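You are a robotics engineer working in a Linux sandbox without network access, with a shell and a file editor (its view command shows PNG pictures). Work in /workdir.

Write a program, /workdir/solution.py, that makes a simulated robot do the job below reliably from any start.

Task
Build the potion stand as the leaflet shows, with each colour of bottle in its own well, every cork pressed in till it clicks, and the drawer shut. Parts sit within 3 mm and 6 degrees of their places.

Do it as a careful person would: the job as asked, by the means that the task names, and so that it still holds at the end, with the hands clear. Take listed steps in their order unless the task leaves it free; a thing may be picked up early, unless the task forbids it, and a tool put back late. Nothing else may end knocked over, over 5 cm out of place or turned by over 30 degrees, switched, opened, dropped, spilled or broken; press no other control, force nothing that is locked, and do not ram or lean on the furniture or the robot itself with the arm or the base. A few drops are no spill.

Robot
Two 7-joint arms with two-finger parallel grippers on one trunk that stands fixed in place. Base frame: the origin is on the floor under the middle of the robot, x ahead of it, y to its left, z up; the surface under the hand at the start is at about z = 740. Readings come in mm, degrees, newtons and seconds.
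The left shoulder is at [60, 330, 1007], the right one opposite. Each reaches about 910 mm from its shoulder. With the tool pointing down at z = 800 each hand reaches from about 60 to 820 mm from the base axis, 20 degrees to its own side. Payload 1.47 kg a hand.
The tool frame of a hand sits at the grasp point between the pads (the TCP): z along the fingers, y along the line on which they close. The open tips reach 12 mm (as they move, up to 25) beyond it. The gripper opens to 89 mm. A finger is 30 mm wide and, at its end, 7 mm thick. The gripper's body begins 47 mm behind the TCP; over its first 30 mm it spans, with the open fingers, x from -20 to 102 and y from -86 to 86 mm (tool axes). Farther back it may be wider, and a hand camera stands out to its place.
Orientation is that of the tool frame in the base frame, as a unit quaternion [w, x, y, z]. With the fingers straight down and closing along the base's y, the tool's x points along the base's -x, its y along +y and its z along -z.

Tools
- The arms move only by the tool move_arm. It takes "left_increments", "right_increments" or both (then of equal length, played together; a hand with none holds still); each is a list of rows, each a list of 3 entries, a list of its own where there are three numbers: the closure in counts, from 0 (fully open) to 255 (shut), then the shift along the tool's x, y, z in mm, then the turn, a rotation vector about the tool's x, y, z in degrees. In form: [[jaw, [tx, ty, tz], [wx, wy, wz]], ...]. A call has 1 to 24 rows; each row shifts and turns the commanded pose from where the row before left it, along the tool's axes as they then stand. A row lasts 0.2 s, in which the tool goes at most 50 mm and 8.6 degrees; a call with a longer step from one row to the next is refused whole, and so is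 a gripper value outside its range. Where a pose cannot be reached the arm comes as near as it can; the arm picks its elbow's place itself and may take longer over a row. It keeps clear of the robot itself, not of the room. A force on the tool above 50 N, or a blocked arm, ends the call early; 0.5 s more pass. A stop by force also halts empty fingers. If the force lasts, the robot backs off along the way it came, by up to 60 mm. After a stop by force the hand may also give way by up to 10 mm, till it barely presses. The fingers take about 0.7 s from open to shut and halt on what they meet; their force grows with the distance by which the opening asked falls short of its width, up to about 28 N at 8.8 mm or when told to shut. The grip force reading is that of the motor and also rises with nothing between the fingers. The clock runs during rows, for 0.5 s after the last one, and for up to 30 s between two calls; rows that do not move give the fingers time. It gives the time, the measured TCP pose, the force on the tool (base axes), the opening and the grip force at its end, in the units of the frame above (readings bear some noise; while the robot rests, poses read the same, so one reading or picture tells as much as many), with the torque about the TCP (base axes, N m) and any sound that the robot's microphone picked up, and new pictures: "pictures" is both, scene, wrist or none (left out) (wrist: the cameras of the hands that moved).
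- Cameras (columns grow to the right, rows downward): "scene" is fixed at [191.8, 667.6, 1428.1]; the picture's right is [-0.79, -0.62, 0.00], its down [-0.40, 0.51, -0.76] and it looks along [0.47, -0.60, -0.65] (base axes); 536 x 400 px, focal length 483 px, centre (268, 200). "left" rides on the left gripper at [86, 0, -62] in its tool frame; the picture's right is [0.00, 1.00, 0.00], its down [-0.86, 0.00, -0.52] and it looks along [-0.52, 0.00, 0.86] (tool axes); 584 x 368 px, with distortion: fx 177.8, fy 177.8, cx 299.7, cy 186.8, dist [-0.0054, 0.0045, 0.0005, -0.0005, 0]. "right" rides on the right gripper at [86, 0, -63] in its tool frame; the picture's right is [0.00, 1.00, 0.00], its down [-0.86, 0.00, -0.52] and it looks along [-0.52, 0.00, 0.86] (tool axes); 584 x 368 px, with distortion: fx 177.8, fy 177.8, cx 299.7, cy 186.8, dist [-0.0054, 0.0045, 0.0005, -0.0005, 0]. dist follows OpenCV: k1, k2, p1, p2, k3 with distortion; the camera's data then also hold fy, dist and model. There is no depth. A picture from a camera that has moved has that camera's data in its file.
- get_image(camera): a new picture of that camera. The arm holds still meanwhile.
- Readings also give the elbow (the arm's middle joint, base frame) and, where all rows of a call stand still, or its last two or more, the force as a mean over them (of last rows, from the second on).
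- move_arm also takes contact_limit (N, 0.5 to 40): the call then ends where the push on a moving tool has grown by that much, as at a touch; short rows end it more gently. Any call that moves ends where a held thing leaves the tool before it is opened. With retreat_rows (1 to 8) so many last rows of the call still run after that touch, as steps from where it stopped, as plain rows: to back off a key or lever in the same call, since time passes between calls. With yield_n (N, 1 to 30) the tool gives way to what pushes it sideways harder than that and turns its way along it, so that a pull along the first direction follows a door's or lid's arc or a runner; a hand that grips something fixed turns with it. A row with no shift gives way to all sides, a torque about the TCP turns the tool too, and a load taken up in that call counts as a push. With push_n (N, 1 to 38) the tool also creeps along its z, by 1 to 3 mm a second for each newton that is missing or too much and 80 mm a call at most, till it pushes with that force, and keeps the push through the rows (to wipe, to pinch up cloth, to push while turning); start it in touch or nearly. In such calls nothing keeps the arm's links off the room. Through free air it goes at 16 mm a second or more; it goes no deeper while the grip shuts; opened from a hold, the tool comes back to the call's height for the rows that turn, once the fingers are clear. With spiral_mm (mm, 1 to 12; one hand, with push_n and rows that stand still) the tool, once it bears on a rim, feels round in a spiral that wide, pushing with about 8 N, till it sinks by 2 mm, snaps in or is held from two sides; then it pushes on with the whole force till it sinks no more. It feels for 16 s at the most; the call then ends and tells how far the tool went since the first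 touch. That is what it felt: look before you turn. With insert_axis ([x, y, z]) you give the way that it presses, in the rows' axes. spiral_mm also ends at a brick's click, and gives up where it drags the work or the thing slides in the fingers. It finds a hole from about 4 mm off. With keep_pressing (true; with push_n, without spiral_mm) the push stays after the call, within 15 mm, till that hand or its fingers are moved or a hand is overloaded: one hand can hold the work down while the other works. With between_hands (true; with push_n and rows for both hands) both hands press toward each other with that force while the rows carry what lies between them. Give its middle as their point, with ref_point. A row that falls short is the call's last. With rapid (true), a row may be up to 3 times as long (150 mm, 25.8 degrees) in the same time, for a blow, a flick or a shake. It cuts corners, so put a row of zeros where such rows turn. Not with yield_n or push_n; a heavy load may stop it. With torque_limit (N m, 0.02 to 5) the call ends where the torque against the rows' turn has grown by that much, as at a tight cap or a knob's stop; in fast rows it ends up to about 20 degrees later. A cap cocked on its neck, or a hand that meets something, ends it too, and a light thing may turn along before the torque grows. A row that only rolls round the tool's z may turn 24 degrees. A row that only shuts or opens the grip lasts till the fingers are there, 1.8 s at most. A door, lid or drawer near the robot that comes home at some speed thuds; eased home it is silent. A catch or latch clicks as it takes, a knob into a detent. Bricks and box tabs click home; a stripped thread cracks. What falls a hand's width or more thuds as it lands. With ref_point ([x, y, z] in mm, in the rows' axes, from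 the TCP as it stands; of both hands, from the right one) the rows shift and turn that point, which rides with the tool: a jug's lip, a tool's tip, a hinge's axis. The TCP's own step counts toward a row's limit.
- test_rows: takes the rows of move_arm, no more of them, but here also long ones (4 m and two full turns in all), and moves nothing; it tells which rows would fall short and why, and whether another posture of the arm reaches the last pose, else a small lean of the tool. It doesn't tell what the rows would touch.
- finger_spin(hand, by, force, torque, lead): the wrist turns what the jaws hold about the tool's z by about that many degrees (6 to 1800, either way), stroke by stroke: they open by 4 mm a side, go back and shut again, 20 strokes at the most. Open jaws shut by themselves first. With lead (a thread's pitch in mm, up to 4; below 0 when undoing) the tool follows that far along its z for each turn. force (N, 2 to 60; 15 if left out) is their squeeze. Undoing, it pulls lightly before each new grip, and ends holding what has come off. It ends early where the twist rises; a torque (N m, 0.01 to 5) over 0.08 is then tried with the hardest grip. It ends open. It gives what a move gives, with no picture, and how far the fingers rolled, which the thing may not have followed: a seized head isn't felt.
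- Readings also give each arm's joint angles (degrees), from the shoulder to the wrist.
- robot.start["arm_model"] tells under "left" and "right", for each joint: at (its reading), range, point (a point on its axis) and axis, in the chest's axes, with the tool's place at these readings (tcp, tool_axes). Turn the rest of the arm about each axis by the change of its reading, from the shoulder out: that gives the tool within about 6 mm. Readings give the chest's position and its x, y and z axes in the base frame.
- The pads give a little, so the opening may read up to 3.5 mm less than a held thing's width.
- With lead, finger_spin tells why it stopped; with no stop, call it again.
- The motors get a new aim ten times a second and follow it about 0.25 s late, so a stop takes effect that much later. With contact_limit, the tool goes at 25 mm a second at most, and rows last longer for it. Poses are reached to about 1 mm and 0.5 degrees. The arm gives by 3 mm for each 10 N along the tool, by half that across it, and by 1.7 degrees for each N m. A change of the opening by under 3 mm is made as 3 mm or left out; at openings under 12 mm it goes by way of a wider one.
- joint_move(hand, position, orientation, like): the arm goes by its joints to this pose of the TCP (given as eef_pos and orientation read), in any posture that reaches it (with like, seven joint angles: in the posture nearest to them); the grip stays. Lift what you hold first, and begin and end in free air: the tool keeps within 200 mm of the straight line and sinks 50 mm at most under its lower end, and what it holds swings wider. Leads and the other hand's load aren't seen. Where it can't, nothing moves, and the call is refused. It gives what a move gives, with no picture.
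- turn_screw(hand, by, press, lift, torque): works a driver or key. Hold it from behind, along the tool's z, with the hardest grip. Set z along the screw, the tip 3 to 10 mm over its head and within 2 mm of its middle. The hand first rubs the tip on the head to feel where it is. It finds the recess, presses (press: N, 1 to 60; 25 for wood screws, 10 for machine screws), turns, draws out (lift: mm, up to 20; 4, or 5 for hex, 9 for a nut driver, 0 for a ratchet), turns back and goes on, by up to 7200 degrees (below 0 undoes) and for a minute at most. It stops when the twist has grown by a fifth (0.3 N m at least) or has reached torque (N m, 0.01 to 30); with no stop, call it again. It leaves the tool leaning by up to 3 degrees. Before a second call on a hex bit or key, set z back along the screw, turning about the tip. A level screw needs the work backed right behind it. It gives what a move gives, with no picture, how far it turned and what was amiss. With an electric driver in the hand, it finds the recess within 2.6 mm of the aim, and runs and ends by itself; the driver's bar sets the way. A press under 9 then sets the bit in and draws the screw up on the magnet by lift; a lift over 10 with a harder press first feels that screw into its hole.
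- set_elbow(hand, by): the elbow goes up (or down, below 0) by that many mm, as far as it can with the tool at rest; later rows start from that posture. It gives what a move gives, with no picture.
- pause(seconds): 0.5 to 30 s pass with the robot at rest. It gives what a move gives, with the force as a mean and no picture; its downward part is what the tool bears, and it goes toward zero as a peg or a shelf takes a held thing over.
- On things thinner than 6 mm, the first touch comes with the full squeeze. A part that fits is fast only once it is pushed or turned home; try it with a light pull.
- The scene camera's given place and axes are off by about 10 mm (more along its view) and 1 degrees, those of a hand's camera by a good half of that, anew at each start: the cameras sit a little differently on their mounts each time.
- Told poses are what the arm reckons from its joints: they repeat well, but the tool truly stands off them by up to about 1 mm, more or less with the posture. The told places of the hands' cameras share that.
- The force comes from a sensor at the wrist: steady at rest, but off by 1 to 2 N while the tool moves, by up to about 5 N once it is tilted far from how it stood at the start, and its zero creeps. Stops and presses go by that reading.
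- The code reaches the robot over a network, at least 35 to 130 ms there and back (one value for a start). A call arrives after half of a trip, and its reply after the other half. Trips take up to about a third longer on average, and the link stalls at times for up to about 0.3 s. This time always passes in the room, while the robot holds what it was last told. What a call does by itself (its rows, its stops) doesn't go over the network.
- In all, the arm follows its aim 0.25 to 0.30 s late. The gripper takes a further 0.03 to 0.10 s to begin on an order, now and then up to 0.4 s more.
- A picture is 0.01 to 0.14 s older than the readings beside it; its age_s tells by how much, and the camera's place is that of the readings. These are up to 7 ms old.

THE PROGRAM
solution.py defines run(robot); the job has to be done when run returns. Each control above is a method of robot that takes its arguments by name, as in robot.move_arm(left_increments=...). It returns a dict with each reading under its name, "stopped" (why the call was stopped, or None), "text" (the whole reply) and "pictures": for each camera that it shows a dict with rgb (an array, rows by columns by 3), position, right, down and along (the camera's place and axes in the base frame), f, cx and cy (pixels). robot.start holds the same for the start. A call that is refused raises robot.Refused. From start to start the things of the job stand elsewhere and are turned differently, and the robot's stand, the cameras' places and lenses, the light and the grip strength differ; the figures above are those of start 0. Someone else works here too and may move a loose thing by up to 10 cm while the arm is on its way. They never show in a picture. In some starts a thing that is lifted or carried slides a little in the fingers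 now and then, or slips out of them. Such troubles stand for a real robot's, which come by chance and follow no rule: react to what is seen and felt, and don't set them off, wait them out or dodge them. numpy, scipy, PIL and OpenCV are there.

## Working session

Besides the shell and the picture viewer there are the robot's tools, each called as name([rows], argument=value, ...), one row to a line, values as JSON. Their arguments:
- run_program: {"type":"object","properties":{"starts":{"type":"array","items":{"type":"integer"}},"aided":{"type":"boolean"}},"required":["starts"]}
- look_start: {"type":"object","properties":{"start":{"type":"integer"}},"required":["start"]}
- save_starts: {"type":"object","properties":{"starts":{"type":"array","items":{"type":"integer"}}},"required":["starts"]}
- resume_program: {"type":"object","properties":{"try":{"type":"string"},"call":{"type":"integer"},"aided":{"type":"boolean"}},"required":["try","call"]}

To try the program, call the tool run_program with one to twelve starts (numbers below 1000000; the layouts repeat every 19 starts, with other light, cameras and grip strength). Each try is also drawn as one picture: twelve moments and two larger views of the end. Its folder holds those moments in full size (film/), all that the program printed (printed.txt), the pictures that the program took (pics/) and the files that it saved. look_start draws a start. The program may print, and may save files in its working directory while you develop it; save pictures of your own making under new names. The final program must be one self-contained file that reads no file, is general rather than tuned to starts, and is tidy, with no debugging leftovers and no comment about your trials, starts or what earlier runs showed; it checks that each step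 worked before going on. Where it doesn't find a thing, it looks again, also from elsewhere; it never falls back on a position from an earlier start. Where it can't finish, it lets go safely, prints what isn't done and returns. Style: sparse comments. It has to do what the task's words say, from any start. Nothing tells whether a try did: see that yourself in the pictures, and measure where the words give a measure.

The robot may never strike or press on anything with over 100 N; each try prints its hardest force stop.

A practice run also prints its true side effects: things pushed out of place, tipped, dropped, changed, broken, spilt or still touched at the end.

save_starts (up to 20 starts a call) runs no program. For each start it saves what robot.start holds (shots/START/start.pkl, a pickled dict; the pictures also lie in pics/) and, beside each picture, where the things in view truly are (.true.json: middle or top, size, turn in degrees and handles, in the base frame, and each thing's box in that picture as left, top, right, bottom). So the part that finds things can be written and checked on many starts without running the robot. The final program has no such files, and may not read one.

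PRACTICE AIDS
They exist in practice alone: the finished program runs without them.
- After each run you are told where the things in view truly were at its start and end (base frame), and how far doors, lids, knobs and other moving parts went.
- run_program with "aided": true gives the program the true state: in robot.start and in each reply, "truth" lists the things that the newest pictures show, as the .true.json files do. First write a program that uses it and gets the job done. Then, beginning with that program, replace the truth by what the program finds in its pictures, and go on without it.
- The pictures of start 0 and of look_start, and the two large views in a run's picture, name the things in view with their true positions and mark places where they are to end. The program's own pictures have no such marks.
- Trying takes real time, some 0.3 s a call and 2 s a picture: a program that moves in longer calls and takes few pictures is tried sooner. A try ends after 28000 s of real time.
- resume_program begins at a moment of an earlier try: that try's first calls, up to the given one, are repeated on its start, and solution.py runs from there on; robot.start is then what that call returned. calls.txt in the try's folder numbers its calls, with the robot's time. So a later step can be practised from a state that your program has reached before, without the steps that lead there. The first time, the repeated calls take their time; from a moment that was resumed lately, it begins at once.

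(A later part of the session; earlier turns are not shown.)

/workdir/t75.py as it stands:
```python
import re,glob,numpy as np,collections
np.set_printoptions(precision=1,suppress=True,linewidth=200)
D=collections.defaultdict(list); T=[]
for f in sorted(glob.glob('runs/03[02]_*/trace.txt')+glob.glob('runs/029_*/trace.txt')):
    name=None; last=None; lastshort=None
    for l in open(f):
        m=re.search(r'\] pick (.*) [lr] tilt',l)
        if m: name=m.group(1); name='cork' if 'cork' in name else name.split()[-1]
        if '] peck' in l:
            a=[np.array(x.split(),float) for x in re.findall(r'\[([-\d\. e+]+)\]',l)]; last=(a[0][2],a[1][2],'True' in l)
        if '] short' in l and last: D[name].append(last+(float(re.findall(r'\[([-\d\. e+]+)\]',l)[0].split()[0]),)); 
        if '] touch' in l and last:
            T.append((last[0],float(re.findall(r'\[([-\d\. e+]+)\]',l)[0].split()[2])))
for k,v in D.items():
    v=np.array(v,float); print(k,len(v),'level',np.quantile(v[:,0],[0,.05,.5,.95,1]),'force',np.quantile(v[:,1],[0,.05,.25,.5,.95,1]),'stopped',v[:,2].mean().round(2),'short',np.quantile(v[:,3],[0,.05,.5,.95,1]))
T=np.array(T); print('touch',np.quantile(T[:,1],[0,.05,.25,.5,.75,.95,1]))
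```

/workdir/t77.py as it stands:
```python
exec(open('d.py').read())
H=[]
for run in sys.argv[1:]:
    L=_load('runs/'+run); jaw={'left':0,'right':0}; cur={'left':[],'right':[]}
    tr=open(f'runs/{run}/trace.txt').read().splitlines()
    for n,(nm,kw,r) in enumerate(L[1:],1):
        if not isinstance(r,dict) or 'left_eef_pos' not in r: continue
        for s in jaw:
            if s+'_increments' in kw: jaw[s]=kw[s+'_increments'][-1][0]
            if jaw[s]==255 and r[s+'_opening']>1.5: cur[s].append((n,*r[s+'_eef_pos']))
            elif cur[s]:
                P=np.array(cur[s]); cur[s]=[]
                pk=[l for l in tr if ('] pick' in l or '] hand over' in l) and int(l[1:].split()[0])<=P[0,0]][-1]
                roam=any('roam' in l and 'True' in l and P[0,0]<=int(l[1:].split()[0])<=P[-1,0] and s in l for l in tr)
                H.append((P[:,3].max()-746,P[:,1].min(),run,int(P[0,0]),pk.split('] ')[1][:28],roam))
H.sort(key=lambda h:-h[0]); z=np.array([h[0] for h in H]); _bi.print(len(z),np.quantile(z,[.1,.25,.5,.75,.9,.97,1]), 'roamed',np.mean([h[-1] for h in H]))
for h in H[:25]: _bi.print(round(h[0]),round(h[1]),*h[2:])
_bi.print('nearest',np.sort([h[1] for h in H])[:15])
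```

View /workdir/runs/033_start77/film.png

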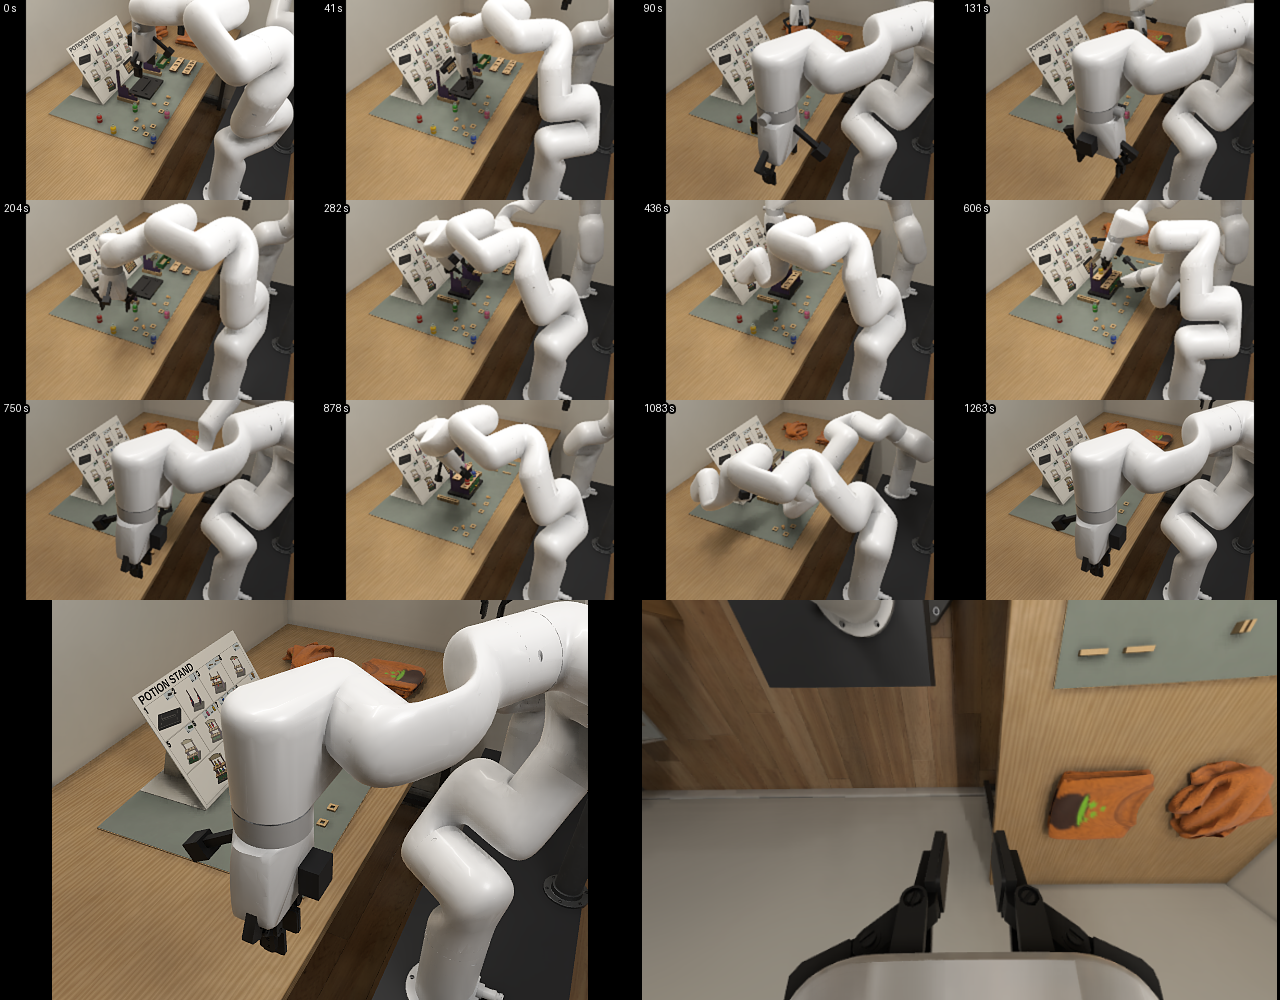

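```bash
cd /workdir; sed -i "s#glob.glob('runs/03\[02\]_\*/trace.txt')+glob.glob('runs/029_\*/trace.txt')#glob.glob('runs/033_*/trace.txt')#" t75.py; python t75.py; python t77.py $(cd runs; ls -d 033_*) | tail -20; cat src/80_build.py
```

```text
side 16 level [0.  0.2 0.6 1.2 1.3] force [0.7 0.8 2.4 3.3 4.2 4.6] stopped 0.12 short [0.1 0.2 0.6 0.9 1. ]
shelf 16 level [0.1 0.2 0.5 0.8 0.9] force [0.7 1.6 2.1 2.4 3.2 3.4] stopped 0.06 short [0.4 0.4 0.5 0.7 0.8]
sign 8 level [-0.2 -0.2  0.1  0.3  0.3] force [1.5 1.6 1.7 2.1 3.3 3.4] stopped 0.0 short [-0.7 -0.6 -0.1  0.4  0.4]
drawer 8 level [-0.5 -0.5 -0.2  0.2  0.3] force [-0.1 -0.1 -0.1  0.2  0.7  0.8] stopped 0.0 short [-2.3 -2.2 -1.1 -0.8 -0.8]
bottle 40 level [-0.9 -0.8 -0.2  0.4  0.5] force [0.4 0.8 1.4 2.3 3.7 4.1] stopped 0.05 short [-0.7 -0.4 -0.1  0.5  0.6]
cork 40 level [-3.1 -2.8 -1.9 -1.  -0.1] force [-0.2  0.5  0.8  1.2  4.2  4.8] stopped 0.62 short [-3.8 -2.9 -2.1 -1.1  0. ]
touch [1.2 1.4 2.1 2.3 2.6 3.1 3.7]
332 427 033_start75 846 pick cork of the blue bottle False
330 403 033_start70 853 pick cork of the blue bottle False
326 462 033_start72 425 pick green bottle l tilt20 a True
326 498 033_start74 683 pick cork of the green bottl False
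325 429 033_start73 601 pick cork of the pink bottle False
324 429 033_start73 743 pick cork of the red bottle  True
322 565 033_start76 242 pick two-well shelf r tilt15 True
313 367 033_start70 364 pick yellow bottle l tilt20  True
312 384 033_start70 312 pick drawer r tilt1 az4 cam- True
305 545 033_start74 521 pick blue bottle l tilt45 az True
302 397 033_start73 512 pick blue bottle l tilt45 az True
301 471 033_start76 665 pick cork of the pink bottle True
301 452 033_start75 606 pick cork of the yellow bott False
300 413 033_start74 564 pick cork of the yellow bott False
300 406 033_start74 623 pick cork of the pink bottle False
300 468 033_start77 640 pick cork of the pink bottle False
300 382 033_start75 666 pick cork of the pink bottle False
300 325 033_start72 567 pick cork of the yellow bott False
300 483 033_start70 580 pick cork of the yellow bott False
nearest [252.9 262.5 289.1 300.2 301.  301.6 312.2 324.7 328.8 332.4 333.9 343.6 344.9 348.8 349. ]


# ---------------------------------------------------------------- the job

WELLS = {"yellow": (14, 20, 78), "pink": (14, -20, 78), "green": (-28, 0, 38), "red": (-28, 36, 38),
         "blue": (-28, -36, 38)}
TINTS = {"yellow": (0.2, -1.05), "pink": (0.62, 0.3), "red": (1.0, -0.06), "green": (-0.58, -0.78),
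         "blue": (-0.27, 0.62)}
WOOD = (0.17, -0.16)
BENCH = np.r_[patch((-260, 110), (-380, 420), 30),
              patch((130, 200), (220, 420), 30), patch((130, 200), (-380, -220), 30)]
HOLDERS = [(0, 0, BASE_THICKNESS), (30, 135, 7.5), (30, -135, 7.5), (-145, -260, 9), (-70, -260, 9), (80, -255, 0)]
WIDE = (4, 3, 2, 1.5, 1.2)

JOINTS = {SIDE: [(-30, 0, -7.5), (32, 0, -7.5)], LOWER_SHELF: [(0, 62, 0), (0, -62, 0)],
          UPPER_SHELF: [(0, 62, 0), (0, -62, 0)], SIGN: [(0, 62, 0), (0, -62, 0)],
          DRAWER: [(23, 58, 16), (23, -58, 16)], BOTTLE: [(0, 0, 0)], CORK: [(0, 0, -8)]}
PLAY = {BASE: (0.5, 0.5, 0.3, 0.05, 0.05, 0.3), SIDE: (0.5, 0.5, 0.3, 0.5, 0.2, 0.4),
        LOWER_SHELF: (0.6, 0.6, 0.3, 0.2, 0.4, 0.4), UPPER_SHELF: (0.6, 0.8, 0.3, 0.2, 0.4, 0.4),
        SIGN: (0.6, 1.5, 0.4, 0.3, 2, 0.4), DRAWER: (1, 0.7, 0.3, 0.2, 0.2, 0.5),
        BOTTLE: (0.8, 0.9, 0.4, 1.5, 1.5, 0.01), CORK: (1.2, 1.2, 0.7, 1.5, 1.5, 0.01)}


class Builder(World):
    def __init__(self, robot):
        super().__init__(robot)
        self.base = Thing("base", BASE)
        self.sides = [Thing(name, SIDE, (0.27, 0.4), shift(0, y, 0), [self.base], 7.5)
                      for name, y in (("left side", 62), ("right side", -62))]
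        self.shelves = [Thing("three-well shelf", LOWER_SHELF, WOOD, shift(-28, 0, 33.5), self.sides, 12),
                        Thing("two-well shelf", UPPER_SHELF, WOOD, shift(14, 0, 73.5), self.sides, 12)]
        self.sign = Thing("sign", SIGN, (0.085, -0.1), shift(42.5, 0, 138), self.sides, 22)
        self.drawer = Thing("drawer", DRAWER, (-0.35, -0.35), shift(-26.7, 0, 0), self.sides, 46)
        self.bottles = [Thing(f"{colour} bottle", BOTTLE, TINTS[colour], shift(*p), [self.shelves[p[0] > 0]], 6)
                        for colour, p in WELLS.items()]
        self.corks = [Thing(f"cork of the {b.name}", CORK, (0.27, -0.31), b.seat @ shift(z=45.5), [b], 8.2)
                      for b in self.bottles]
        self.parts = [*self.sides, *self.shelves, self.sign, self.drawer, *self.bottles, *self.corks]
        self.things += [self.base, *self.parts]
        self.base.placed = self.base.done = True
        self.stance, self.fingers = None, []

    def calibrate(self):
        """Aligns each camera on its own fingers and finds the mat; says if all that was seen well."""
        self.fingers, views, aligned = [], [], True
        for hand in self.hands:
            fingers = []
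            for opening in 18, 50, 89:
                hand.open(opening)
                fingers.append(finger_fit(hand, hand.snapshot()))
            aligned &= align_camera(hand, fingers) > 0.5
            self.fingers += fingers
            views.append(self.view(hand, hand.picture))
        board = find_board(views)
        log("calibrate", aligned, board and board.support)
        if aligned and board and board.support > 0.62:
            self.board.pose, self.board.lost = board.pose, False
        return not self.board.lost

    def get_bearings(self):
        for turned in 20, -40, 40, -20:
            if self.calibrate():
                return
            for hand in self.hands:
                hand.line(moved(hand.aimed, (-30, 0, 25)) @ spin("z", turned))
        raise Trouble("the mat with the kit isn't to be found")

    def take_stock(self):
        """Checks which parts are in their holders on the mat, and finds the others."""
        for thing, holder in zip(self.things[1:], HOLDERS):
            thing.pose, thing.lost = self.board.pose @ shift(*holder), False
        views = list(self.survey(carry(self.board.pose, BENCH)))
        known = [t for t in self.things if not t.lost]
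        fits = [Fit(t.shape, t.pose, [2, 2, 1, 0.3, 0.3, 0.5], views=views) for t in known]
        Problem(views + [f.views[0] for f in self.fingers], fits + self.fingers, mounts=True).solve(WIDE)
        for t, f in zip(known, fits):
            t.pose, t.lost = f.pose, bool(t in self.parts and f.support < 0.5)
        log("stock", [round(f.support, 2) for f in fits], self.board.pose[:3, 3])
        if fits[known.index(self.base)].support < 0.5:
            self.base.pose = self.fit_stand(views, [self.base], self.solids([self.base])).pose
        for group in [t for t in self.parts if t.lost and t not in self.corks], self.corks:
            search = Search(self, views, carry(self.board.pose, (-30, 20, 0)), 430)
            for thing in group:
                search.find(thing)

    def target(self, thing):
        """Where a part belongs, going by the parts that take it."""
        R, p = self.base.pose[:3, :3], thing.seat[:3, 3]
        if len(thing.hosts) == 1:
            host = thing.hosts[0]
            return frame(carry(host.pose @ inv(host.seat), p), R)
        mouth = np.array([-25, 0, 16] if thing is self.drawer else [0, 0, thing.depth])
        left, right = (carry(side.pose, p + mouth) for side in thing.hosts)
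        y = unit(np.cross(R[:, 2], np.cross(left - right, R[:, 2])))
        R = np.c_[np.cross(y, R[:, 2]), y, R[:, 2]]
        return frame((left + right) / 2 - R @ mouth, R)

    def goal(self, thing):
        """The pose in which a hand lets a part go, and the way by which it comes there."""
        T = self.target(thing)
        if thing is self.drawer:
            return T @ shift(-26.5, 0, 0.9), -32 * T[:3, 0]
        return T @ shift(z=3.5 * (thing.shape is CORK)), (thing.depth + 12) * UP

    def stand(self):
        return [t for t in self.things if t.placed]

    def holder(self, thing):
        return next((h for h in self.hands if h.load is thing), None)

    def lose(self, thing):
        if not self.holder(thing):
            self.doubted.append(thing.pose)
            thing.lost = True

    def loose(self):
        return [t for t in self.parts if not t.placed and not t.lost]

    # -------------------------------------------------------------- looking

    def seek(self, thing):
        """Looks for a lost part: round its last place first, then all over the bench."""
        bench, searches = carry(self.board.pose, BENCH), []
        areas = [] if thing.pose is None else [(thing.pose[:3, 3], 110)]
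        for centre, half in areas + [(bench.mean(0), 470)]:
            points = patch(span(centre[0], half), span(centre[1], half), 10 + half / 16, self.board.pose[2, 3])
            stages, views = (2, 4, 6) if thing.shape in ROUND else (4,), []
            for view in self.survey(points[points[:, 0] > bench[:, 0].min() - 30], 3.5 if half < 200 else 2.5):
                views.append(view)
                if len(views) in stages and half < 200 and Search(self, views, centre, half + 30).find(thing):
                    return
            searches += [Search(self, views, centre, half + 30)] * bool(views)
            if views and searches[-1].find(thing):
                return
        last_resorts = [(s, Search.anywhere) for s in searches[:1]] + [(s, Search.faintly) for s in searches[::-1]]
        if not any(search.find(thing, way) for search, way in last_resorts):
            thing.pose, thing.tries = None, thing.tries + 9
            raise Trouble(f"the {thing.name} isn't to be found")

    def confirm(self, thing, view):
        """Checks in a close view that a loose part is still there, and brings its pose up to date.

        Less is asked of the view where a part was doubted before and then found in the same place."""
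        others, doubts = grown(self.solids([thing]), 1), self.doubts(thing.pose)
        for slack in (1, 4):
            fit = Fit(thing.shape, thing.pose, np.array([1.5 * slack, 1.5 * slack, 0.4, 0.5, 0.5, 3 * slack]))
            if slack > 1:
                fit.scatter([view], others)
            view.wobble = Unknown([0.3, 0.3, 0.3, 0.05, 0.05, 0.05])
            Problem([view], [fit], others).solve()
            log("confirm", fit.support, int(fit.seen), fit.x)
            if fit.support > 0.5 - 0.07 * min(doubts, 3) and fit.seen > 10:
                thing.pose = fit.pose
                return
        self.lose(thing)
        raise Trouble(f"the {thing.name} isn't where it was")

    def fit_stand(self, views, parts, others):
        """The stand as one rigid body that is level on the mat."""
        shape = compound([(t.shape, t.seat) for t in parts])
        height, tries = self.board.pose[2, 3] + BASE_THICKNESS, []
        level = shift(*self.base.pose[:2, 3], height) @ spin("z", yaw_of(self.base.pose))

        def starts():
            yield from ((level, slack) for slack in (1, 3, 9))
            if max(t[0] for t in tries) < 0.5:
                seeds = sweep(views, shape, [level @ spin("z", a) for a in range(-40, 41, 4)], 110, 4, others, 120)
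                yield from ((seed, 4) for _, seed in seeds[:3])

        for start, slack in starts():
            fit = Fit(shape, start, [slack, slack, 0.7, 0.1, 0.1, slack / 2])
            for view in views:
                view.wobble = Unknown(np.repeat((0.8, 0.2), 3))
            if slack > 1:
                fit.scatter(views, others)
            Problem(views, [fit], others).solve(WIDE)
            tries.append((fit.support - 0.005 * slack - 0.1 * (start is not level), fit, [v.wobble for v in views]))
            if fit.support > 0.65:
                break
        _, fit, wobbles = max(tries, key=lambda t: t[0])
        for view, wobble in zip(views, wobbles):
            view.wobble = wobble
        return fit

    def fit_part(self, views, thing, others):
        """A part near where it is thought to be; in the fingers it may have slid down and turned."""
        hand = self.holder(thing)
        if hand:
            anchor = hand.pose @ shift(z=tip_reach(hand.width) - 8)
            down = -unit(UP - hand.pose[2, 1] * hand.pose[:3, 1])
            fits = [Fit(thing.shape, thing.pose, [1.5, 0.6, 1.5, 1, 3, 1], anchor)]
            fits += [Fit(thing.shape, moved(thing.pose, slid * down), [2.5, 0.6, 2.5, 1, 6, 1], anchor)
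                     for slid in range(0, 26, 5)]
        else:
            free = np.array([1, 0.1, 0, 0, 0, 0.1] if thing is self.drawer else [1.0] * 6)
            fits = [Fit(thing.shape, self.target(thing), 0.1 + slack * free) for slack in (1, 3, 8)]
        for k, fit in enumerate(fits):
            if k:
                fit.scatter(views, others, 4, 200)
            Problem(views, [fit], others, steady=True).solve()
            if fits[0].support > 0.7:
                break
        log("  part", np.array([100 * f.support for f in fits]).astype(int))
        for fit in fits:
            short = (self.target(thing) - fit.pose)[:3, 3]
            sunk = np.linalg.norm(short) < 40 and short @ unit(self.goal(thing)[1]) > 3.5
            if sunk or (hand and not hand.pinches(placed(thing.shape.boxes, fit.pose))):
                fit.support = 0.0
        size = np.ptp(corners(thing.shape.boxes), axis=0).max()

        def merit(fit):
            far = gap(fit.pose, thing.pose)[0]
            odds = 0.04 * (fit is fits[0]) - 0.003 * far - 0.3 * (far / size) ** 2
            return fit.support * fit.seen / (fit.seen + 8) + odds

        return max(fits, key=merit)

    def measure(self, thing):
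        """Fits the stand part by part, and with it one that is held or was just let go; says if that was seen."""
        views = [self.look(h) for h in self.hands]
        hand, parts = self.holder(thing), [t for t in self.stand() if t is not thing]
        others = grown(self.solids(parts + [thing]), 0.6)
        whole = self.fit_stand(views, parts, joined(others, grown(thing.boxes(), 2)))
        if whole.support < 0.4:
            log("no stand", whole.support, whole.x)
            raise Trouble("the stand isn't where it was")
        for part in parts:
            part.pose = whole.pose @ part.seat
        fit = self.fit_part(views, thing, joined(others, whole.boxes()))
        fits = [Fit(t.shape, t.pose, PLAY[t.shape], t.pose) for t in parts]
        Problem(views, fits + [fit], others).solve((2, 1.5, 1.2, 1.2))
        log("measure", whole.support, int(whole.seen), fit.support, int(fit.seen), whole.x, untwist(inv(fit.anchor) @ fit.pose @ inv(thing.pose) @ fit.anchor))
        for part, f in zip(parts, fits):
            part.pose = f.pose
        if fit.support < 0.42:
            return False
        thing.pose = fit.pose
        if hand:
            hand.grip = inv(hand.pose) @ thing.pose
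        return True

    def watch(self, hand, thing, final=None, afresh=True):
        """Brings a hand's camera to where it best shows a part against its seat.

        If the other hand holds the part, final is that hand's pose at the seat."""
        mate, at = self.other(hand), thing.pose
        pose, obstacles = mate.pose, joined(self.obstacles(), mate.solid())
        hand.open(30)
< truncated lines 276-432 >
...."""
        thing, taker, hold = giver.load, self.other(giver), self.held_grip(giver)
        pairs = (meeting(giver, hold, taker, grip, self.board.pose[2, 3], self.obstacles([thing]))
                 for _, grip in self.takers(giver, hold, thing)[:5])
        give, take = next((pair for pair in pairs if pair), (None, None))
        if give is None:
            return False
        log("hand over", tell(give), tell(take), take.grip.seats)
        self.approach(give, give.pose, give.q[0])
        self.stance = take
        taker.open(take.opening)
        self.travel(taker, take.off, take.q[1], may_park=False)
        fit = self.fit_part([self.look(h) for h in self.hands], thing, self.solids([thing]))
        log("held", fit.support, untwist(inv(thing.pose) @ fit.pose))
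        if fit.support > 0.42:
            thing.pose, giver.grip = fit.pose, inv(giver.pose) @ fit.pose
        self.grasp(thing, take, thing.pose @ inv(take.at), giver.solid())
        self.release(give)
        return True

    @staticmethod
    def release(stance):
        hand = stance.hand
        hand.let_go()
        hand.open(max(stance.opening, hand.opening + 4))
        hand.go(hand.aimed @ shift(z=-45), 10)

    def set_down(self, stance):
        hand, thing = stance.hand, stance.hand.load
        log("set down", tell(stance), stance.at[:3, 3])
        goal = moved(stance.at @ inv(hand.grip), stance.rise * UP)
        self.approach(stance, moved(goal, stance.way), stance.q[2])
        hand.line(moved(goal, -3 * UP), 2.5, contact_limit=2.5)
        self.release(stance)
        thing.lost = True

    def drag(self, thing):
        """Draws a part that no grip reaches toward free room, under the shut fingertips; says if there was a way."""
        boxes, solids, obstacles = thing.boxes(), self.solids([thing]), self.obstacles([thing])
        above = corners(boxes).mean(0) + 200 * UP
        top = above - min(200, first_hit(above, -UP[None], boxes)[0]) * UP

        def room(way):
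            gaps = [box_gap(placed(boxes, frame(way * t)), solids) for t in (0.15, 0.4, 0.7, 1)]
            return gaps[-1] + 3 * min(0, *gaps) + min(0, carry(inv(self.board.pose), top + way)[0] + 170)

        for way in sorted([turn("z", a) @ (45, 0, 0) for a in range(0, 360, 15)], key=room, reverse=True)[:6]:
            _, stance = best_stance([Stance(hand, touch, frame(top), way, obstacles, [2])
                                     for hand, touch in product(self.hands, TOUCHES)])
            if stance and room(way) > 0:
                hand = stance.hand
                log("drag", thing.name, tell(stance), top, way, room(way))
                hand.open(0)
                self.approach(stance, stance.off, stance.q[1])
                self.confirm(thing, self.look(hand))
                thing.lost, thing.moves = True, thing.moves + 1
                if not hand.line(moved(stance.pose, -5 * UP), 3, contact_limit=2):
                    hand.line(moved(hand.aimed, -2.3 * UP))
                    hand.line(moved(hand.aimed, way), 1.9, contact_limit=7)
                hand.go(hand.aimed @ shift(z=-45))
                return True
        return False

    def insert(self, stance):
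        """Lines the held part up by eye, then feels for its seat with light touches."""
        hand, thing = stance.hand, stance.hand.load
        log("insert", tell(stance))
        variant, out, engaged = inv(self.goal(thing)[0]) @ stance.at, unit(stance.way), self.engagement(thing)

        def final():
            return self.goal(thing)[0] @ variant @ inv(hand.grip)

        before = moved(final(), stance.way)
        higher = self.straight(hand, stance.q[2], before, moved(before, 15 * UP), hand.boxes(), stance.obstacles, 0)
        self.approach(stance, *((before, stance.q[2]) if higher is None else (moved(before, 15 * UP), higher)))
        idle = hand.force
        for attempt in range(6):
            if attempt % 2 == 0:
                self.watch(self.other(hand), thing, final(), afresh=attempt > 0)
            if not self.measure(thing):
                self.watch(self.other(hand), thing, final())
                self.measure(thing)
            for _ in range(3):
                if box_gap(placed(hand.boxes(), final()), self.around_seat(thing)) < -1:
                    raise Trouble(f"the {thing.name} has shifted too far in the fingers")
                hover = moved(final(), (engaged + 4) * out)
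                distance, angle = gap(hand.pose, hover)
                if distance < 2.5 and angle < 1.5:
                    break
                if distance > 45:
                    raise Trouble("the stand has been moved")
                if distance > 8:
                    hand.go(moved(hover, 7 * out), 5, contact_limit=6)
                hand.line(hover, 3, contact_limit=4)
                self.measure(thing)
            if self.feel(hand, final(), out, engaged, attempt, idle):
                if not self.measure(thing) or self.deep_enough(thing, inv(variant), out):
                    return
            hand.go(moved(hand.aimed, (engaged + 4 - (hand.aimed - final())[:3, 3] @ out) * out), 5)
        hand.seats = thing.shape is SIDE and not hand.failed_near(stance.pose)
        raise Trouble(f"the {thing.name} won't go in")

    def deep_enough(self, thing, variant, out):
        short = carry(thing.pose @ variant - self.goal(thing)[0], JOINTS[thing.shape]) @ out
        log("short", short)
        return short.max() < 3

    def feel(self, hand, goal, out, level, attempt, idle):
        """Light touches on a widening spiral. Each keeps the depth gained so far, and gives way to a sideways push."""
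        thing, top = hand.load, level
        for k in range(6):
            radius, angle = (0.22 + 0.07 * attempt) * np.sqrt(k), 2.4 * (k + 6 * attempt)
            a, b, c = radius * np.array([np.cos(angle), np.sin(angle), 0.5 * np.sin(2.2 * angle)])
            nudge = (0, a, b / 2, 0, 0, 0) if thing is self.drawer else (a, b, 0, 0, 0, c)
            for _ in range(3):
                nudged = goal @ hand.grip @ twist(nudge) @ inv(hand.grip)
                hand.go(moved(nudged, (level + 3) * out))
                aside = np.cross(out, np.cross(hand.force - idle, out))
                log("aside", aside)
                if np.linalg.norm(aside) < 1.3:
                    break
                goal = moved(goal, np.clip(0.3 * aside, -0.8, 0.8))
            if hand.line(moved(nudged, 1.0 * out), 0.95, contact_limit=2 if thing is self.drawer else 3):
                hand.line(moved(nudged, (-5.5 if thing.shape is CORK else -1.5) * out), 1, contact_limit=5)
            log("peck", untwist(inv(self.goal(thing)[0]) @ thing.pose), hand.force - idle, bool(hand.stopped), *sound(hand))
            level = min(top, (hand.pose[:3, 3] - goal[:3, 3]) @ out)
            if level < -4:
                hand.seats = False
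                raise Trouble(f"the {thing.name} met nothing at its seat")
            if level < min(2.2, top - 1):
                return True
        return False

    def shove(self, thing, out, room):
        """Pushes a part home with the shut fingers; says if it clicked."""
        target, obstacles = self.target(thing), self.around_seat(thing)
        options = [s for hand, grip in product(self.hands, PUSHES[thing.shape])
                   for s in stances(hand, grip, thing.shape, target, room * out, obstacles, [2])]
        _, stance = best_stance(options, 4)
        if stance is None:
            raise Trouble(f"no way to push the {thing.name}")
        hand, clicks = stance.hand, stance.hand.clicks
        log("shove", tell(stance))
        hand.open(0)
        self.approach(stance, moved(stance.pose, room * out), stance.q[2])
        if thing is self.drawer:
            hand.line(moved(stance.pose, -0.7 * out), 2, contact_limit=10)
            log("pushed", hand.pose[:3, 3] - stance.pose[:3, 3], hand.force, hand.stopped, sound(hand))
        elif not hand.line(moved(stance.pose, -6 * out), 2, contact_limit=3) and gap(hand.pose, stance.pose)[0] < 7:
            log("touch", hand.pose[:3, 3] - stance.pose[:3, 3], hand.force, sound(hand))
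            hand.press(-out, 46)
        hand.go(moved(stance.pose, 12 * out))
        hand.go(hand.aimed @ shift(z=-35))
        hand.open(30)
        return hand.clicks > clicks

    # -------------------------------------------------------------- the steps

    def move_aside(self, thing):
        detour = self.detour(thing)
        if detour:
            self.pick(thing, detour.pick)
            self.set_down(detour.put)
            thing.moves += 1
        return detour is not None

    @staticmethod
    def held_grip(hand):
        return Grip(inv(hand.grip) @ shift(z=tip_reach(hand.width)), hand.width, 0, hand.seats)

    def carry_on(self, hand):
        """Seats the held part; if this grip won't do for that, hands it over or sets it down."""
        thing = hand.load
        _, put = best_stance(stances(hand, self.held_grip(hand), thing.shape, *self.goal(thing),
                                     self.around_seat(thing), (9, 4)))
        if put and hand.seats:
            self.seat(thing, put)
        elif thing.shape in ROUND:
            self.put_away(hand)
        elif not self.hand_over(hand):
            self.seat(thing, put) if put else self.put_away(hand)

    def fetch(self, thing):
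        """Picks a loose part up, or first moves what hinders that."""
        hindering = self.in_the_way(thing) + (self.shut_in() if thing.shape not in ROUND else [])
        for other in hindering:
            if other.moves < 3 and (self.move_aside(other) or (other.shape is CORK and self.drag(other))):
                return
        plan = self.plan(thing)
        if plan.pick:
            self.pick(thing, plan.pick)
            self.seat(thing, plan.put)
            return
        if (thing.shape in ROUND or (thing is self.drawer and thing.pose[2, 2] > 0.95)) and self.move_aside(thing):
            return
        stance = None if thing.shape in ROUND else self.relay(thing)
        if stance:
            self.pick(thing, stance)
        elif thing.shape is BOTTLE or not self.drag(thing):
            gaps = {t: box_gap(t.boxes(), thing.boxes(), 60) for t in self.loose() if t is not thing and t.moves < 3}
            if not any(self.move_aside(t) for t in sorted(gaps, key=gaps.get)[:2] if gaps[t] < 60):
                thing.lost, thing.tries = True, thing.tries + 6
                raise Trouble(f"no grip for the {thing.name}")

    def advance(self, thing):
        """Takes a part one stage nearer to its seat."""
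        holder = next((h for h in self.hands if h.load), None)
        if holder:
            return self.carry_on(holder) if holder.load is thing else self.put_away(holder)
        if thing.placed:
            return self.settle(thing)
        if thing.shape is CORK:
            self.choose_cork(thing)
        missing = next((t for t in self.parts if t.lost and t.pose is not None), thing)
        return self.seek(missing) if missing.lost else self.fetch(thing)

    def choose_cork(self, cork):
        """Any cork fits any bottle: takes the handiest of those that lie about."""
        corks = [c for c in self.loose() if c.shape is CORK]
        if corks:
            best = min(corks, key=lambda c: self.plan(cork, c.pose, [c]).cost)
            cork.pose, cork.lost, best.pose, best.lost = best.pose, best.lost, cork.pose, cork.lost

    def put_away(self, hand):
        """Sets the held part down as it rests best, or else just as it is held."""
        thing, obstacles = hand.load, self.obstacles([hand.load])
        places, lowest = list(self.free_places(thing)), corners(thing.boxes()).min(0)[2]
        height = self.board.pose[2, 3] + 0.5 + thing.pose[2, 3] - lowest
        as_held = [frame((*poses[0][:2, 3], height), thing.pose[:3, :3]) for poses in places]
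        twins = [spin("z", a) for a in range(0, 360, 30 if thing.shape in ROUND else 360)]
        groups = [[pose @ twin for pose in poses for twin in twins] for poses in places] + [as_held]
        for rises, poses in product(((0, 1.5, 4), (10, 25)), groups):
            options = [Stance(hand, self.held_grip(hand), at, 30 * UP, obstacles, (9, 4), rises) for at in poses]
            _, stance = best_stance(options)
            if stance:
                return self.set_down(stance)
        raise Trouble(f"no place to set the {thing.name} down")

    def seat(self, thing, stance):
        self.insert(stance)
        self.release(stance)
        thing.pose, thing.placed = self.goal(thing)[0], True

    def sits(self, thing):
        error = untwist(inv(self.target(thing)) @ thing.pose)
        log("sits", thing.name, error)
        return np.linalg.norm(error[:3]) < 2.2 and np.linalg.norm(error[3:5]) < 5

    def settle(self, thing):
        """Pushes a part home where it needs that, and checks that it sits."""
        if thing is self.drawer:
            self.shove(thing, -self.base.pose[:3, 0], 36)
        if thing.shape is CORK and self.shove(thing, UP, 14):
            thing.pose, thing.done = self.target(thing), True
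            return
        for hand in None, *self.hands:
            if hand:
                self.watch(hand, thing)
            seen = self.measure(thing)
            if seen and self.sits(thing):
                thing.done = thing.shape is not CORK
                thing.tries += 4 * (not thing.done)
                return
        thing.placed, thing.lost = seen and thing is self.drawer, not seen
        raise Trouble(f"the {thing.name} doesn't sit right")

    def finish(self, thing):
        while not thing.done and thing.tries < 30 and all(host.done for host in thing.hosts):
            thing.tries, self.stance = thing.tries + 1, None
            try:
                self.advance(thing)
            except Exception as trouble:
                print(trouble)
                log("TROUBLE", trouble, type(trouble) is not Trouble and _tb.format_exc())
                thing.tries += 1
                if self.stance:
                    self.stance.hand.failures.append(self.stance.pose)

    def build(self):
        self.get_bearings()
        self.take_stock()
        for thing in self.parts:
            self.finish(thing)

    def leave(self):
        """Sets down what the hands hold, at worst on whatever is under them, and takes them clear."""
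        for way, hand in product((self.put_away, self.put_away, Hand.lower), self.hands):
            if hand.load:
                with suppress(Trouble):
                    way(hand)
        if not self.board.lost:
            self.park(*self.hands, *self.hands)


def run(robot):
    builder = Builder(robot)
    try:
        builder.build()
    except Trouble as trouble:
        print(trouble)
    finally:
        builder.leave()
    undone = [thing.name for thing in builder.parts if not thing.done]
    print("Not in place: " + ", ".join(undone) if undone else "The potion stand is built.")
```

```bash
cd /workdir; cat src/60_world.py
```

```text
# ---------------------------------------------------------------- the work place, and moving about in it

LIFTS = ((0, 0, 0), (0, 0, 50), (0, 0, 110), (-70, 0, 60), (-40, 0, 180), (-110, 0, 250))


def patch(x, y, step, z=0.0):
    """A level grid of points."""
    lines = [np.linspace(a, b, int((b - a) / step) + 1) for a, b in (x, y)]
    return np.stack(np.meshgrid(*lines, [z], indexing="ij"), -1).reshape(-1, 3)


class Thing:
    """A part; its seat is its pose in the finished stand, where it mates with its hosts over some depth."""

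    def __init__(self, name, shape, tint=None, seat=np.eye(4), hosts=(), depth=0.0):
        self.name, self.shape, self.tint = name, shape, tint
        self.seat, self.hosts, self.depth = seat, hosts, depth
        self.pose, self.lost, self.placed, self.done = None, True, False, False
        self.tries = self.moves = 0

    def boxes(self):
        return placed(self.shape.boxes, self.pose)


class World:
    def __init__(self, robot):
        self.robot = robot
        self.left, self.right = self.hands = Hand(robot, "left"), Hand(robot, "right")
        self.board = Thing("board", BOARD)
        self.things, self.doubted = [self.board], []

    def other(self, hand):
        return self.right if hand is self.left else self.left

    def height(self, p):
        """The height of the mat or the table under a point."""
        x, y, _ = carry(inv(self.board.pose), p)
        (x0, x1), (y0, y1) = MAT_SPAN
        return self.board.pose[2, 3] - (0 if x0 < x < x1 and y0 < y < y1 else MAT_THICKNESS)

    def doubts(self, pose):
        """How often something was thought to be at this place, and then wasn't seen or felt there."""
        return sum(gap(T, pose)[0] < 8 for T in self.doubted)

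    def headroom(self):
        """How high something may stand that isn't known of."""
        return max([32] + [np.ptp(corners(t.shape.boxes)[:, 2]) for t in self.things if t.lost and t.pose is not None])

    def solids(self, ignore=()):
        return joined(*[t.boxes() for t in self.things if not t.lost and t not in ignore])

    def nudgeable(self, thing):
        """The loose corks that a bigger thing may have pushed aside in falling."""
        return [t for t in self.things if t.shape is CORK and thing.shape is not CORK and not t.placed and not t.lost]

    def obstacles(self, ignore=()):
        ground = joined(box(*MAT_SPAN, (-50, 0)), box(span(0, 1500), span(0, 1500), (-300, -MAT_THICKNESS)))
        return joined(self.solids(ignore), placed(ground, self.board.pose))

    @staticmethod
    def clearance(hand, q, boxes, obstacles, poses=None):
        """The least gap between obstacles and an arm that carries these boxes through rows of joint angles."""
        poses = hand.chain.forward(q)[0] if poses is None else poses
        (centres, radii), obstacles = hand.links(q), joined(obstacles, hand.body)
        arm = (point_gaps(centres[:, 4:].reshape(-1, 3), obstacles).min(1).reshape(len(centres), -1) - radii[4:]).min()
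        return min(arm - 8, box_gap(joined(*[placed(boxes, T) for T in poses]), obstacles))

    @staticmethod
    def straight(hand, q, start, goal, boxes, obstacles, margin):
        """The joint angles at the end of a straight move, or None if it is blocked or out of reach."""
        distance, angle = gap(start, goal)
        poses = np.array([blend(start, goal, t) for t in np.linspace(0, 1, int(max(distance / 12, angle / 5)) + 2)])
        Q, ok = hand.chain.solve(poses, np.tile(q, (len(poses), 1)), margin=4)
        smooth = ok.all() and np.abs(np.diff(Q, axis=0)).max() < 14 and hand.chain.strain(Q).max() < 6
        return Q[-1] if smooth and World.clearance(hand, Q, boxes, obstacles, poses) >= margin else None

    @staticmethod
    def swings(hand, q0, q1):
        """A move by the joints, cut into short legs: on a long one the arm picks its own way."""
        Q = np.linspace(q0, q1, int(np.abs(q1 - q0).max() / 50) + 2)[1:]
        return list(zip(hand.chain.forward(Q)[0], Q))

    def roam(self, hand, ends, boxes, obstacles):
        """Joint angles from one end to the other, through two random trees; None if these don't meet.

        The hand strays from the box between its ends only as far as it has to."""
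        rng = np.random.default_rng(len(hand.failures))
        rooms = np.array([self.clearance(hand, q, boxes, obstacles) - 1 for q in ends])
        low, high = np.sort(hand.chain.forward(ends)[0][:, :3, 3], axis=0)

        def reach(a, b):
            for Q in np.linspace(a, b, 3 * int(np.abs(b - a).max() / 7 + 1) + 1)[1:].reshape(-1, 3, 7):
                wanted = min(18, (rooms + 0.5 * np.abs(Q[:, None] - ends).max(2).min(0)).min())
                poses = hand.chain.forward(Q)[0]
                strayed = np.maximum(low - poses[:, :3, 3], poses[:, :3, 3] - high).max()
                if strayed > 60 + 2 * k or self.clearance(hand, Q, boxes, obstacles, poses) < wanted:
                    break
                a = Q[-1]
            return a

        trees = [[[q]] for q in ends]
        for k in range(400):
            noise = rng.normal(size=7) * (30, 25, 12, 20, 35, 35, 40) * min(1, 0.3 + k / 150)
            target = ends[0] + rng.random() * (ends[1] - ends[0]) + noise
            target = np.clip(target, hand.chain.low + 12, hand.chain.high - 12)
            for tree in trees[::1 if k % 2 else -1]:
                branch = min(tree, key=lambda b: np.linalg.norm(b[-1] - target))
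                target = reach(branch[-1], target)
                tree.append(branch + [target])
            rest, path = trees[0][-1] + trees[1][-1][::-1], [ends[0]]
            if np.allclose(trees[0][-1][-1], trees[1][-1][-1]):
                while len(rest) > 1:
                    cuts = (i for i in range(len(rest) - 1, 1, -1) if np.allclose(reach(rest[0], rest[i]), rest[i]))
                    rest = rest[next(cuts, 1):]
                    path.append(rest[0])
                return path
        return None

    def route(self, hand, goal, q, roaming=True):
        """Legs to a pose, or None; straight ones have no joint angles."""
        firm, boxes = hand.loaded(), hand.loaded(hand.pose, goal)
        obstacles = joined(self.obstacles([hand.load]), grown(self.other(hand).solid(), 4))
        ends = [(hand.pose, hand.q), (goal, q)]
        margins = [min(4, self.clearance(hand, at, firm, obstacles, [T]) - 0.5) for T, at in ends]
        if margins[1] < -4:
            return None
        if gap(hand.pose, goal)[0] < 150 and np.abs(q - hand.q).max() < 30:
            if self.straight(hand, hand.q, hand.pose, goal, boxes, obstacles, min(margins)) is not None:
                return [(goal, None)]

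        @cache
        def raised(end, lift):
            (T, at), carried = ends[end], boxes if lift[0] else firm
            return self.straight(hand, at, T, moved(T, lift), carried, obstacles, margins[end]) if any(lift) else at

        def legs(a, path, b):
            middle = [leg for p, r in zip(path, path[1:]) for leg in self.swings(hand, p, r)][:-1]
            up, down = [(moved(hand.pose, a), None)] * any(a), [(goal, None)] * any(b)
            return up + middle + [(moved(goal, b), path[-1])] + down

        wary = joined(obstacles, box(span(0, 900), span(0, 900), (-50, self.headroom()), self.board.pose))
        for a, b in sorted(product(LIFTS, LIFTS), key=lambda p: np.abs(p).sum()):
            p, r = raised(0, a), raised(1, b)
            if p is not None and r is not None:
                if self.clearance(hand, np.linspace(p, r, int(np.abs(r - p).max() / 3) + 2), boxes, wary) >= 18:
                    return legs(a, [p, r], b)
        a, b = (LIFTS[bool(self.clearance(hand, at, boxes, wary) < 20 and raised(end, LIFTS[1]) is not None)]
                for end, (_, at) in enumerate(ends))
        stops = np.array([raised(0, a), raised(1, b)])
        heeded = wary if self.clearance(hand, stops, boxes, wary) > 4 else obstacles
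        path = roaming and self.roam(hand, stops, boxes, heeded)
        log("roam", hand.side, roaming, path and len(path))
        return legs(a, path, b) if path else None

    def travel(self, hand, goal, q, may_park=True):
        legs = self.route(hand, goal, q, not may_park)
        for movers in ([self.other(hand)], [hand, self.other(hand)]) if may_park else ():
            if legs is None:
                self.park(*movers)
                legs = self.route(hand, goal, q)
        if legs is None:
            raise Trouble(f"no clear way for the {hand.side} hand")
        for pose, at in legs:
            hand.go(pose) if at is None else hand.swing(pose, at)
        if at is not None:
            hand.call("pause", seconds=0.5)

    def make_room(self, hand, q):
        """Parks the other arm if it is near this one at any of these rows of joint angles."""
        other = self.other(hand)
        if self.clearance(hand, np.array(q), hand.loaded(), other.solid()) < 12:
            self.park(other)

    def park(self, *hands):
        """Takes hands to their own sides, out of each other's way, if there is a way."""
        for hand in hands:
            x, y, z = hand.chain.points[0]
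            place = shift(x + 170, y * 1.7, z + 80)
            options = [(place @ aim(a), q) for a in range(0, 360, 45) for q in hand.chain.postures(place @ aim(a))[:1]]
            if gap(hand.pose, place)[0] > 10:
                pose, q = min(options, key=lambda o: hand.chain.strain(o[1]) + np.abs(o[1] - hand.q).max() / 200)
                with suppress(Trouble):
                    self.travel(hand, pose, q, may_park=False)

    def lens(self, hand, pose, other_q=None):
        blockers = joined(hand.own_blockers(pose), self.other(hand).solid(other_q))
        return Lens(hand.picture, pose @ hand.camera, hand.mount, blockers)

    def view(self, hand, picture):
        return View(picture, hand.mount, joined(hand.own_blockers(hand.pose), grown(self.other(hand).solid(), 1)))

    def look(self, hand):
        """A new view from a hand; the mat in it tells what white looks like."""
        view = self.view(hand, hand.snapshot())
        P = carry(self.board.pose, patch((-190, 110), span(0, 350), 20))
        u, v = np.rint(view.project(P[view.shows(P + UP, self.solids())])).astype(int).T
        if hand.white is None or len(u) > 150:
            hand.white = np.median(view.image[v, u] if len(u) > 20 else view.image.reshape(-1, 3), 0)
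        view.white = hand.white
        return view

    def reachable(self, hand, pose, margin=20.0, obstacles=None):
        """Joint angles for an empty hand at a pose, clear of everything; else None."""
        obstacles = self.obstacles() if obstacles is None else obstacles
        if box_gap(placed(hand.boxes(), pose), obstacles) >= margin:
            for q in hand.chain.postures(pose)[:3]:
                if hand.chain.strain(q) < 4 and self.clearance(hand, q, hand.boxes(), obstacles) >= margin:
                    return q
        return None

    @staticmethod
    def viewpoints(hand, point, obstacles, margin):
        """Poses within reach from which a hand's camera has a point in the free part of its picture."""
        poses = [frame(point) @ aim(heading, slope) @ spin("z", roll) @ shift(z=-distance) @ spin("y", aside)
                 @ frame(-hand.camera[:3, 3]) for heading, slope, roll, distance, aside in
                 product(range(0, 360, 24), (35, 55, 72), (0, 90, 180, 270), (140, 185, 250), (0, 22))]
        return [T for T in poses if 280 < np.linalg.norm(carry(T, (0, 0, -279)) - hand.chain.points[0]) < 690
                and T[2, 2] < -0.2 and box_gap(placed(hand.boxes(), T), obstacles, margin) >= margin]

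    def survey(self, points, times=2.0):
        """Yields views from above till each of these points on the table has been seen well enough."""
        low, high = points.min(0), points.max(0)
        places = patch((low[0] - 40, high[0]), (low[1], high[1]), 75, self.board.pose[2, 3])
        options, lowest = [], max(150, self.headroom() + 48)
        for hand, p, height, swung in product(self.hands, places, (lowest, lowest + 65), (-60, 0, 60)):
            x, y, _ = p - hand.chain.points[0]
            pose = frame(p + height * UP) @ aim(np.degrees(np.arctan2(y, x)) + swung, -8)
            across = -p[1] * np.sign(hand.chain.points[0, 1])
            if 280 < np.hypot(x, y) < 720 and across < 110 and box_gap(placed(hand.boxes(), pose), self.solids()) > 20:
                lens = Lens(hand.picture, pose @ hand.camera, hand.mount, hand.own_blockers(pose))
                eye = lens.pose[:3, 3]
                near = np.clip((400 - np.linalg.norm(points - eye, axis=1)) / 160, 0, 1)
                near[near > 0] *= lens.shows(points[near > 0] + 8 * UP, self.solids(), 12)
                options.append((hand, pose, eye, near))
        need, hand = np.full(len(points), times), None

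        def gain(option):
            return np.minimum(option[3], need).mean() * (1 if option[0] is hand else 0.6)

        while options and need.mean() > 0.03 * times:
            options.sort(key=gain)
            if gain(options[-1]) < 0.012:
                break
            mover, pose, eye, near = options.pop()
            q = self.reachable(mover, pose)
            if q is not None:
                if hand not in (None, mover):
                    self.park(hand)
                hand = mover
                with suppress(Trouble):
                    self.travel(hand, pose, q)
                    need = np.maximum(need - near, 0)
                    options = [o for o in options if np.linalg.norm(o[2] - eye) > 70]
                    yield self.look(hand)
```

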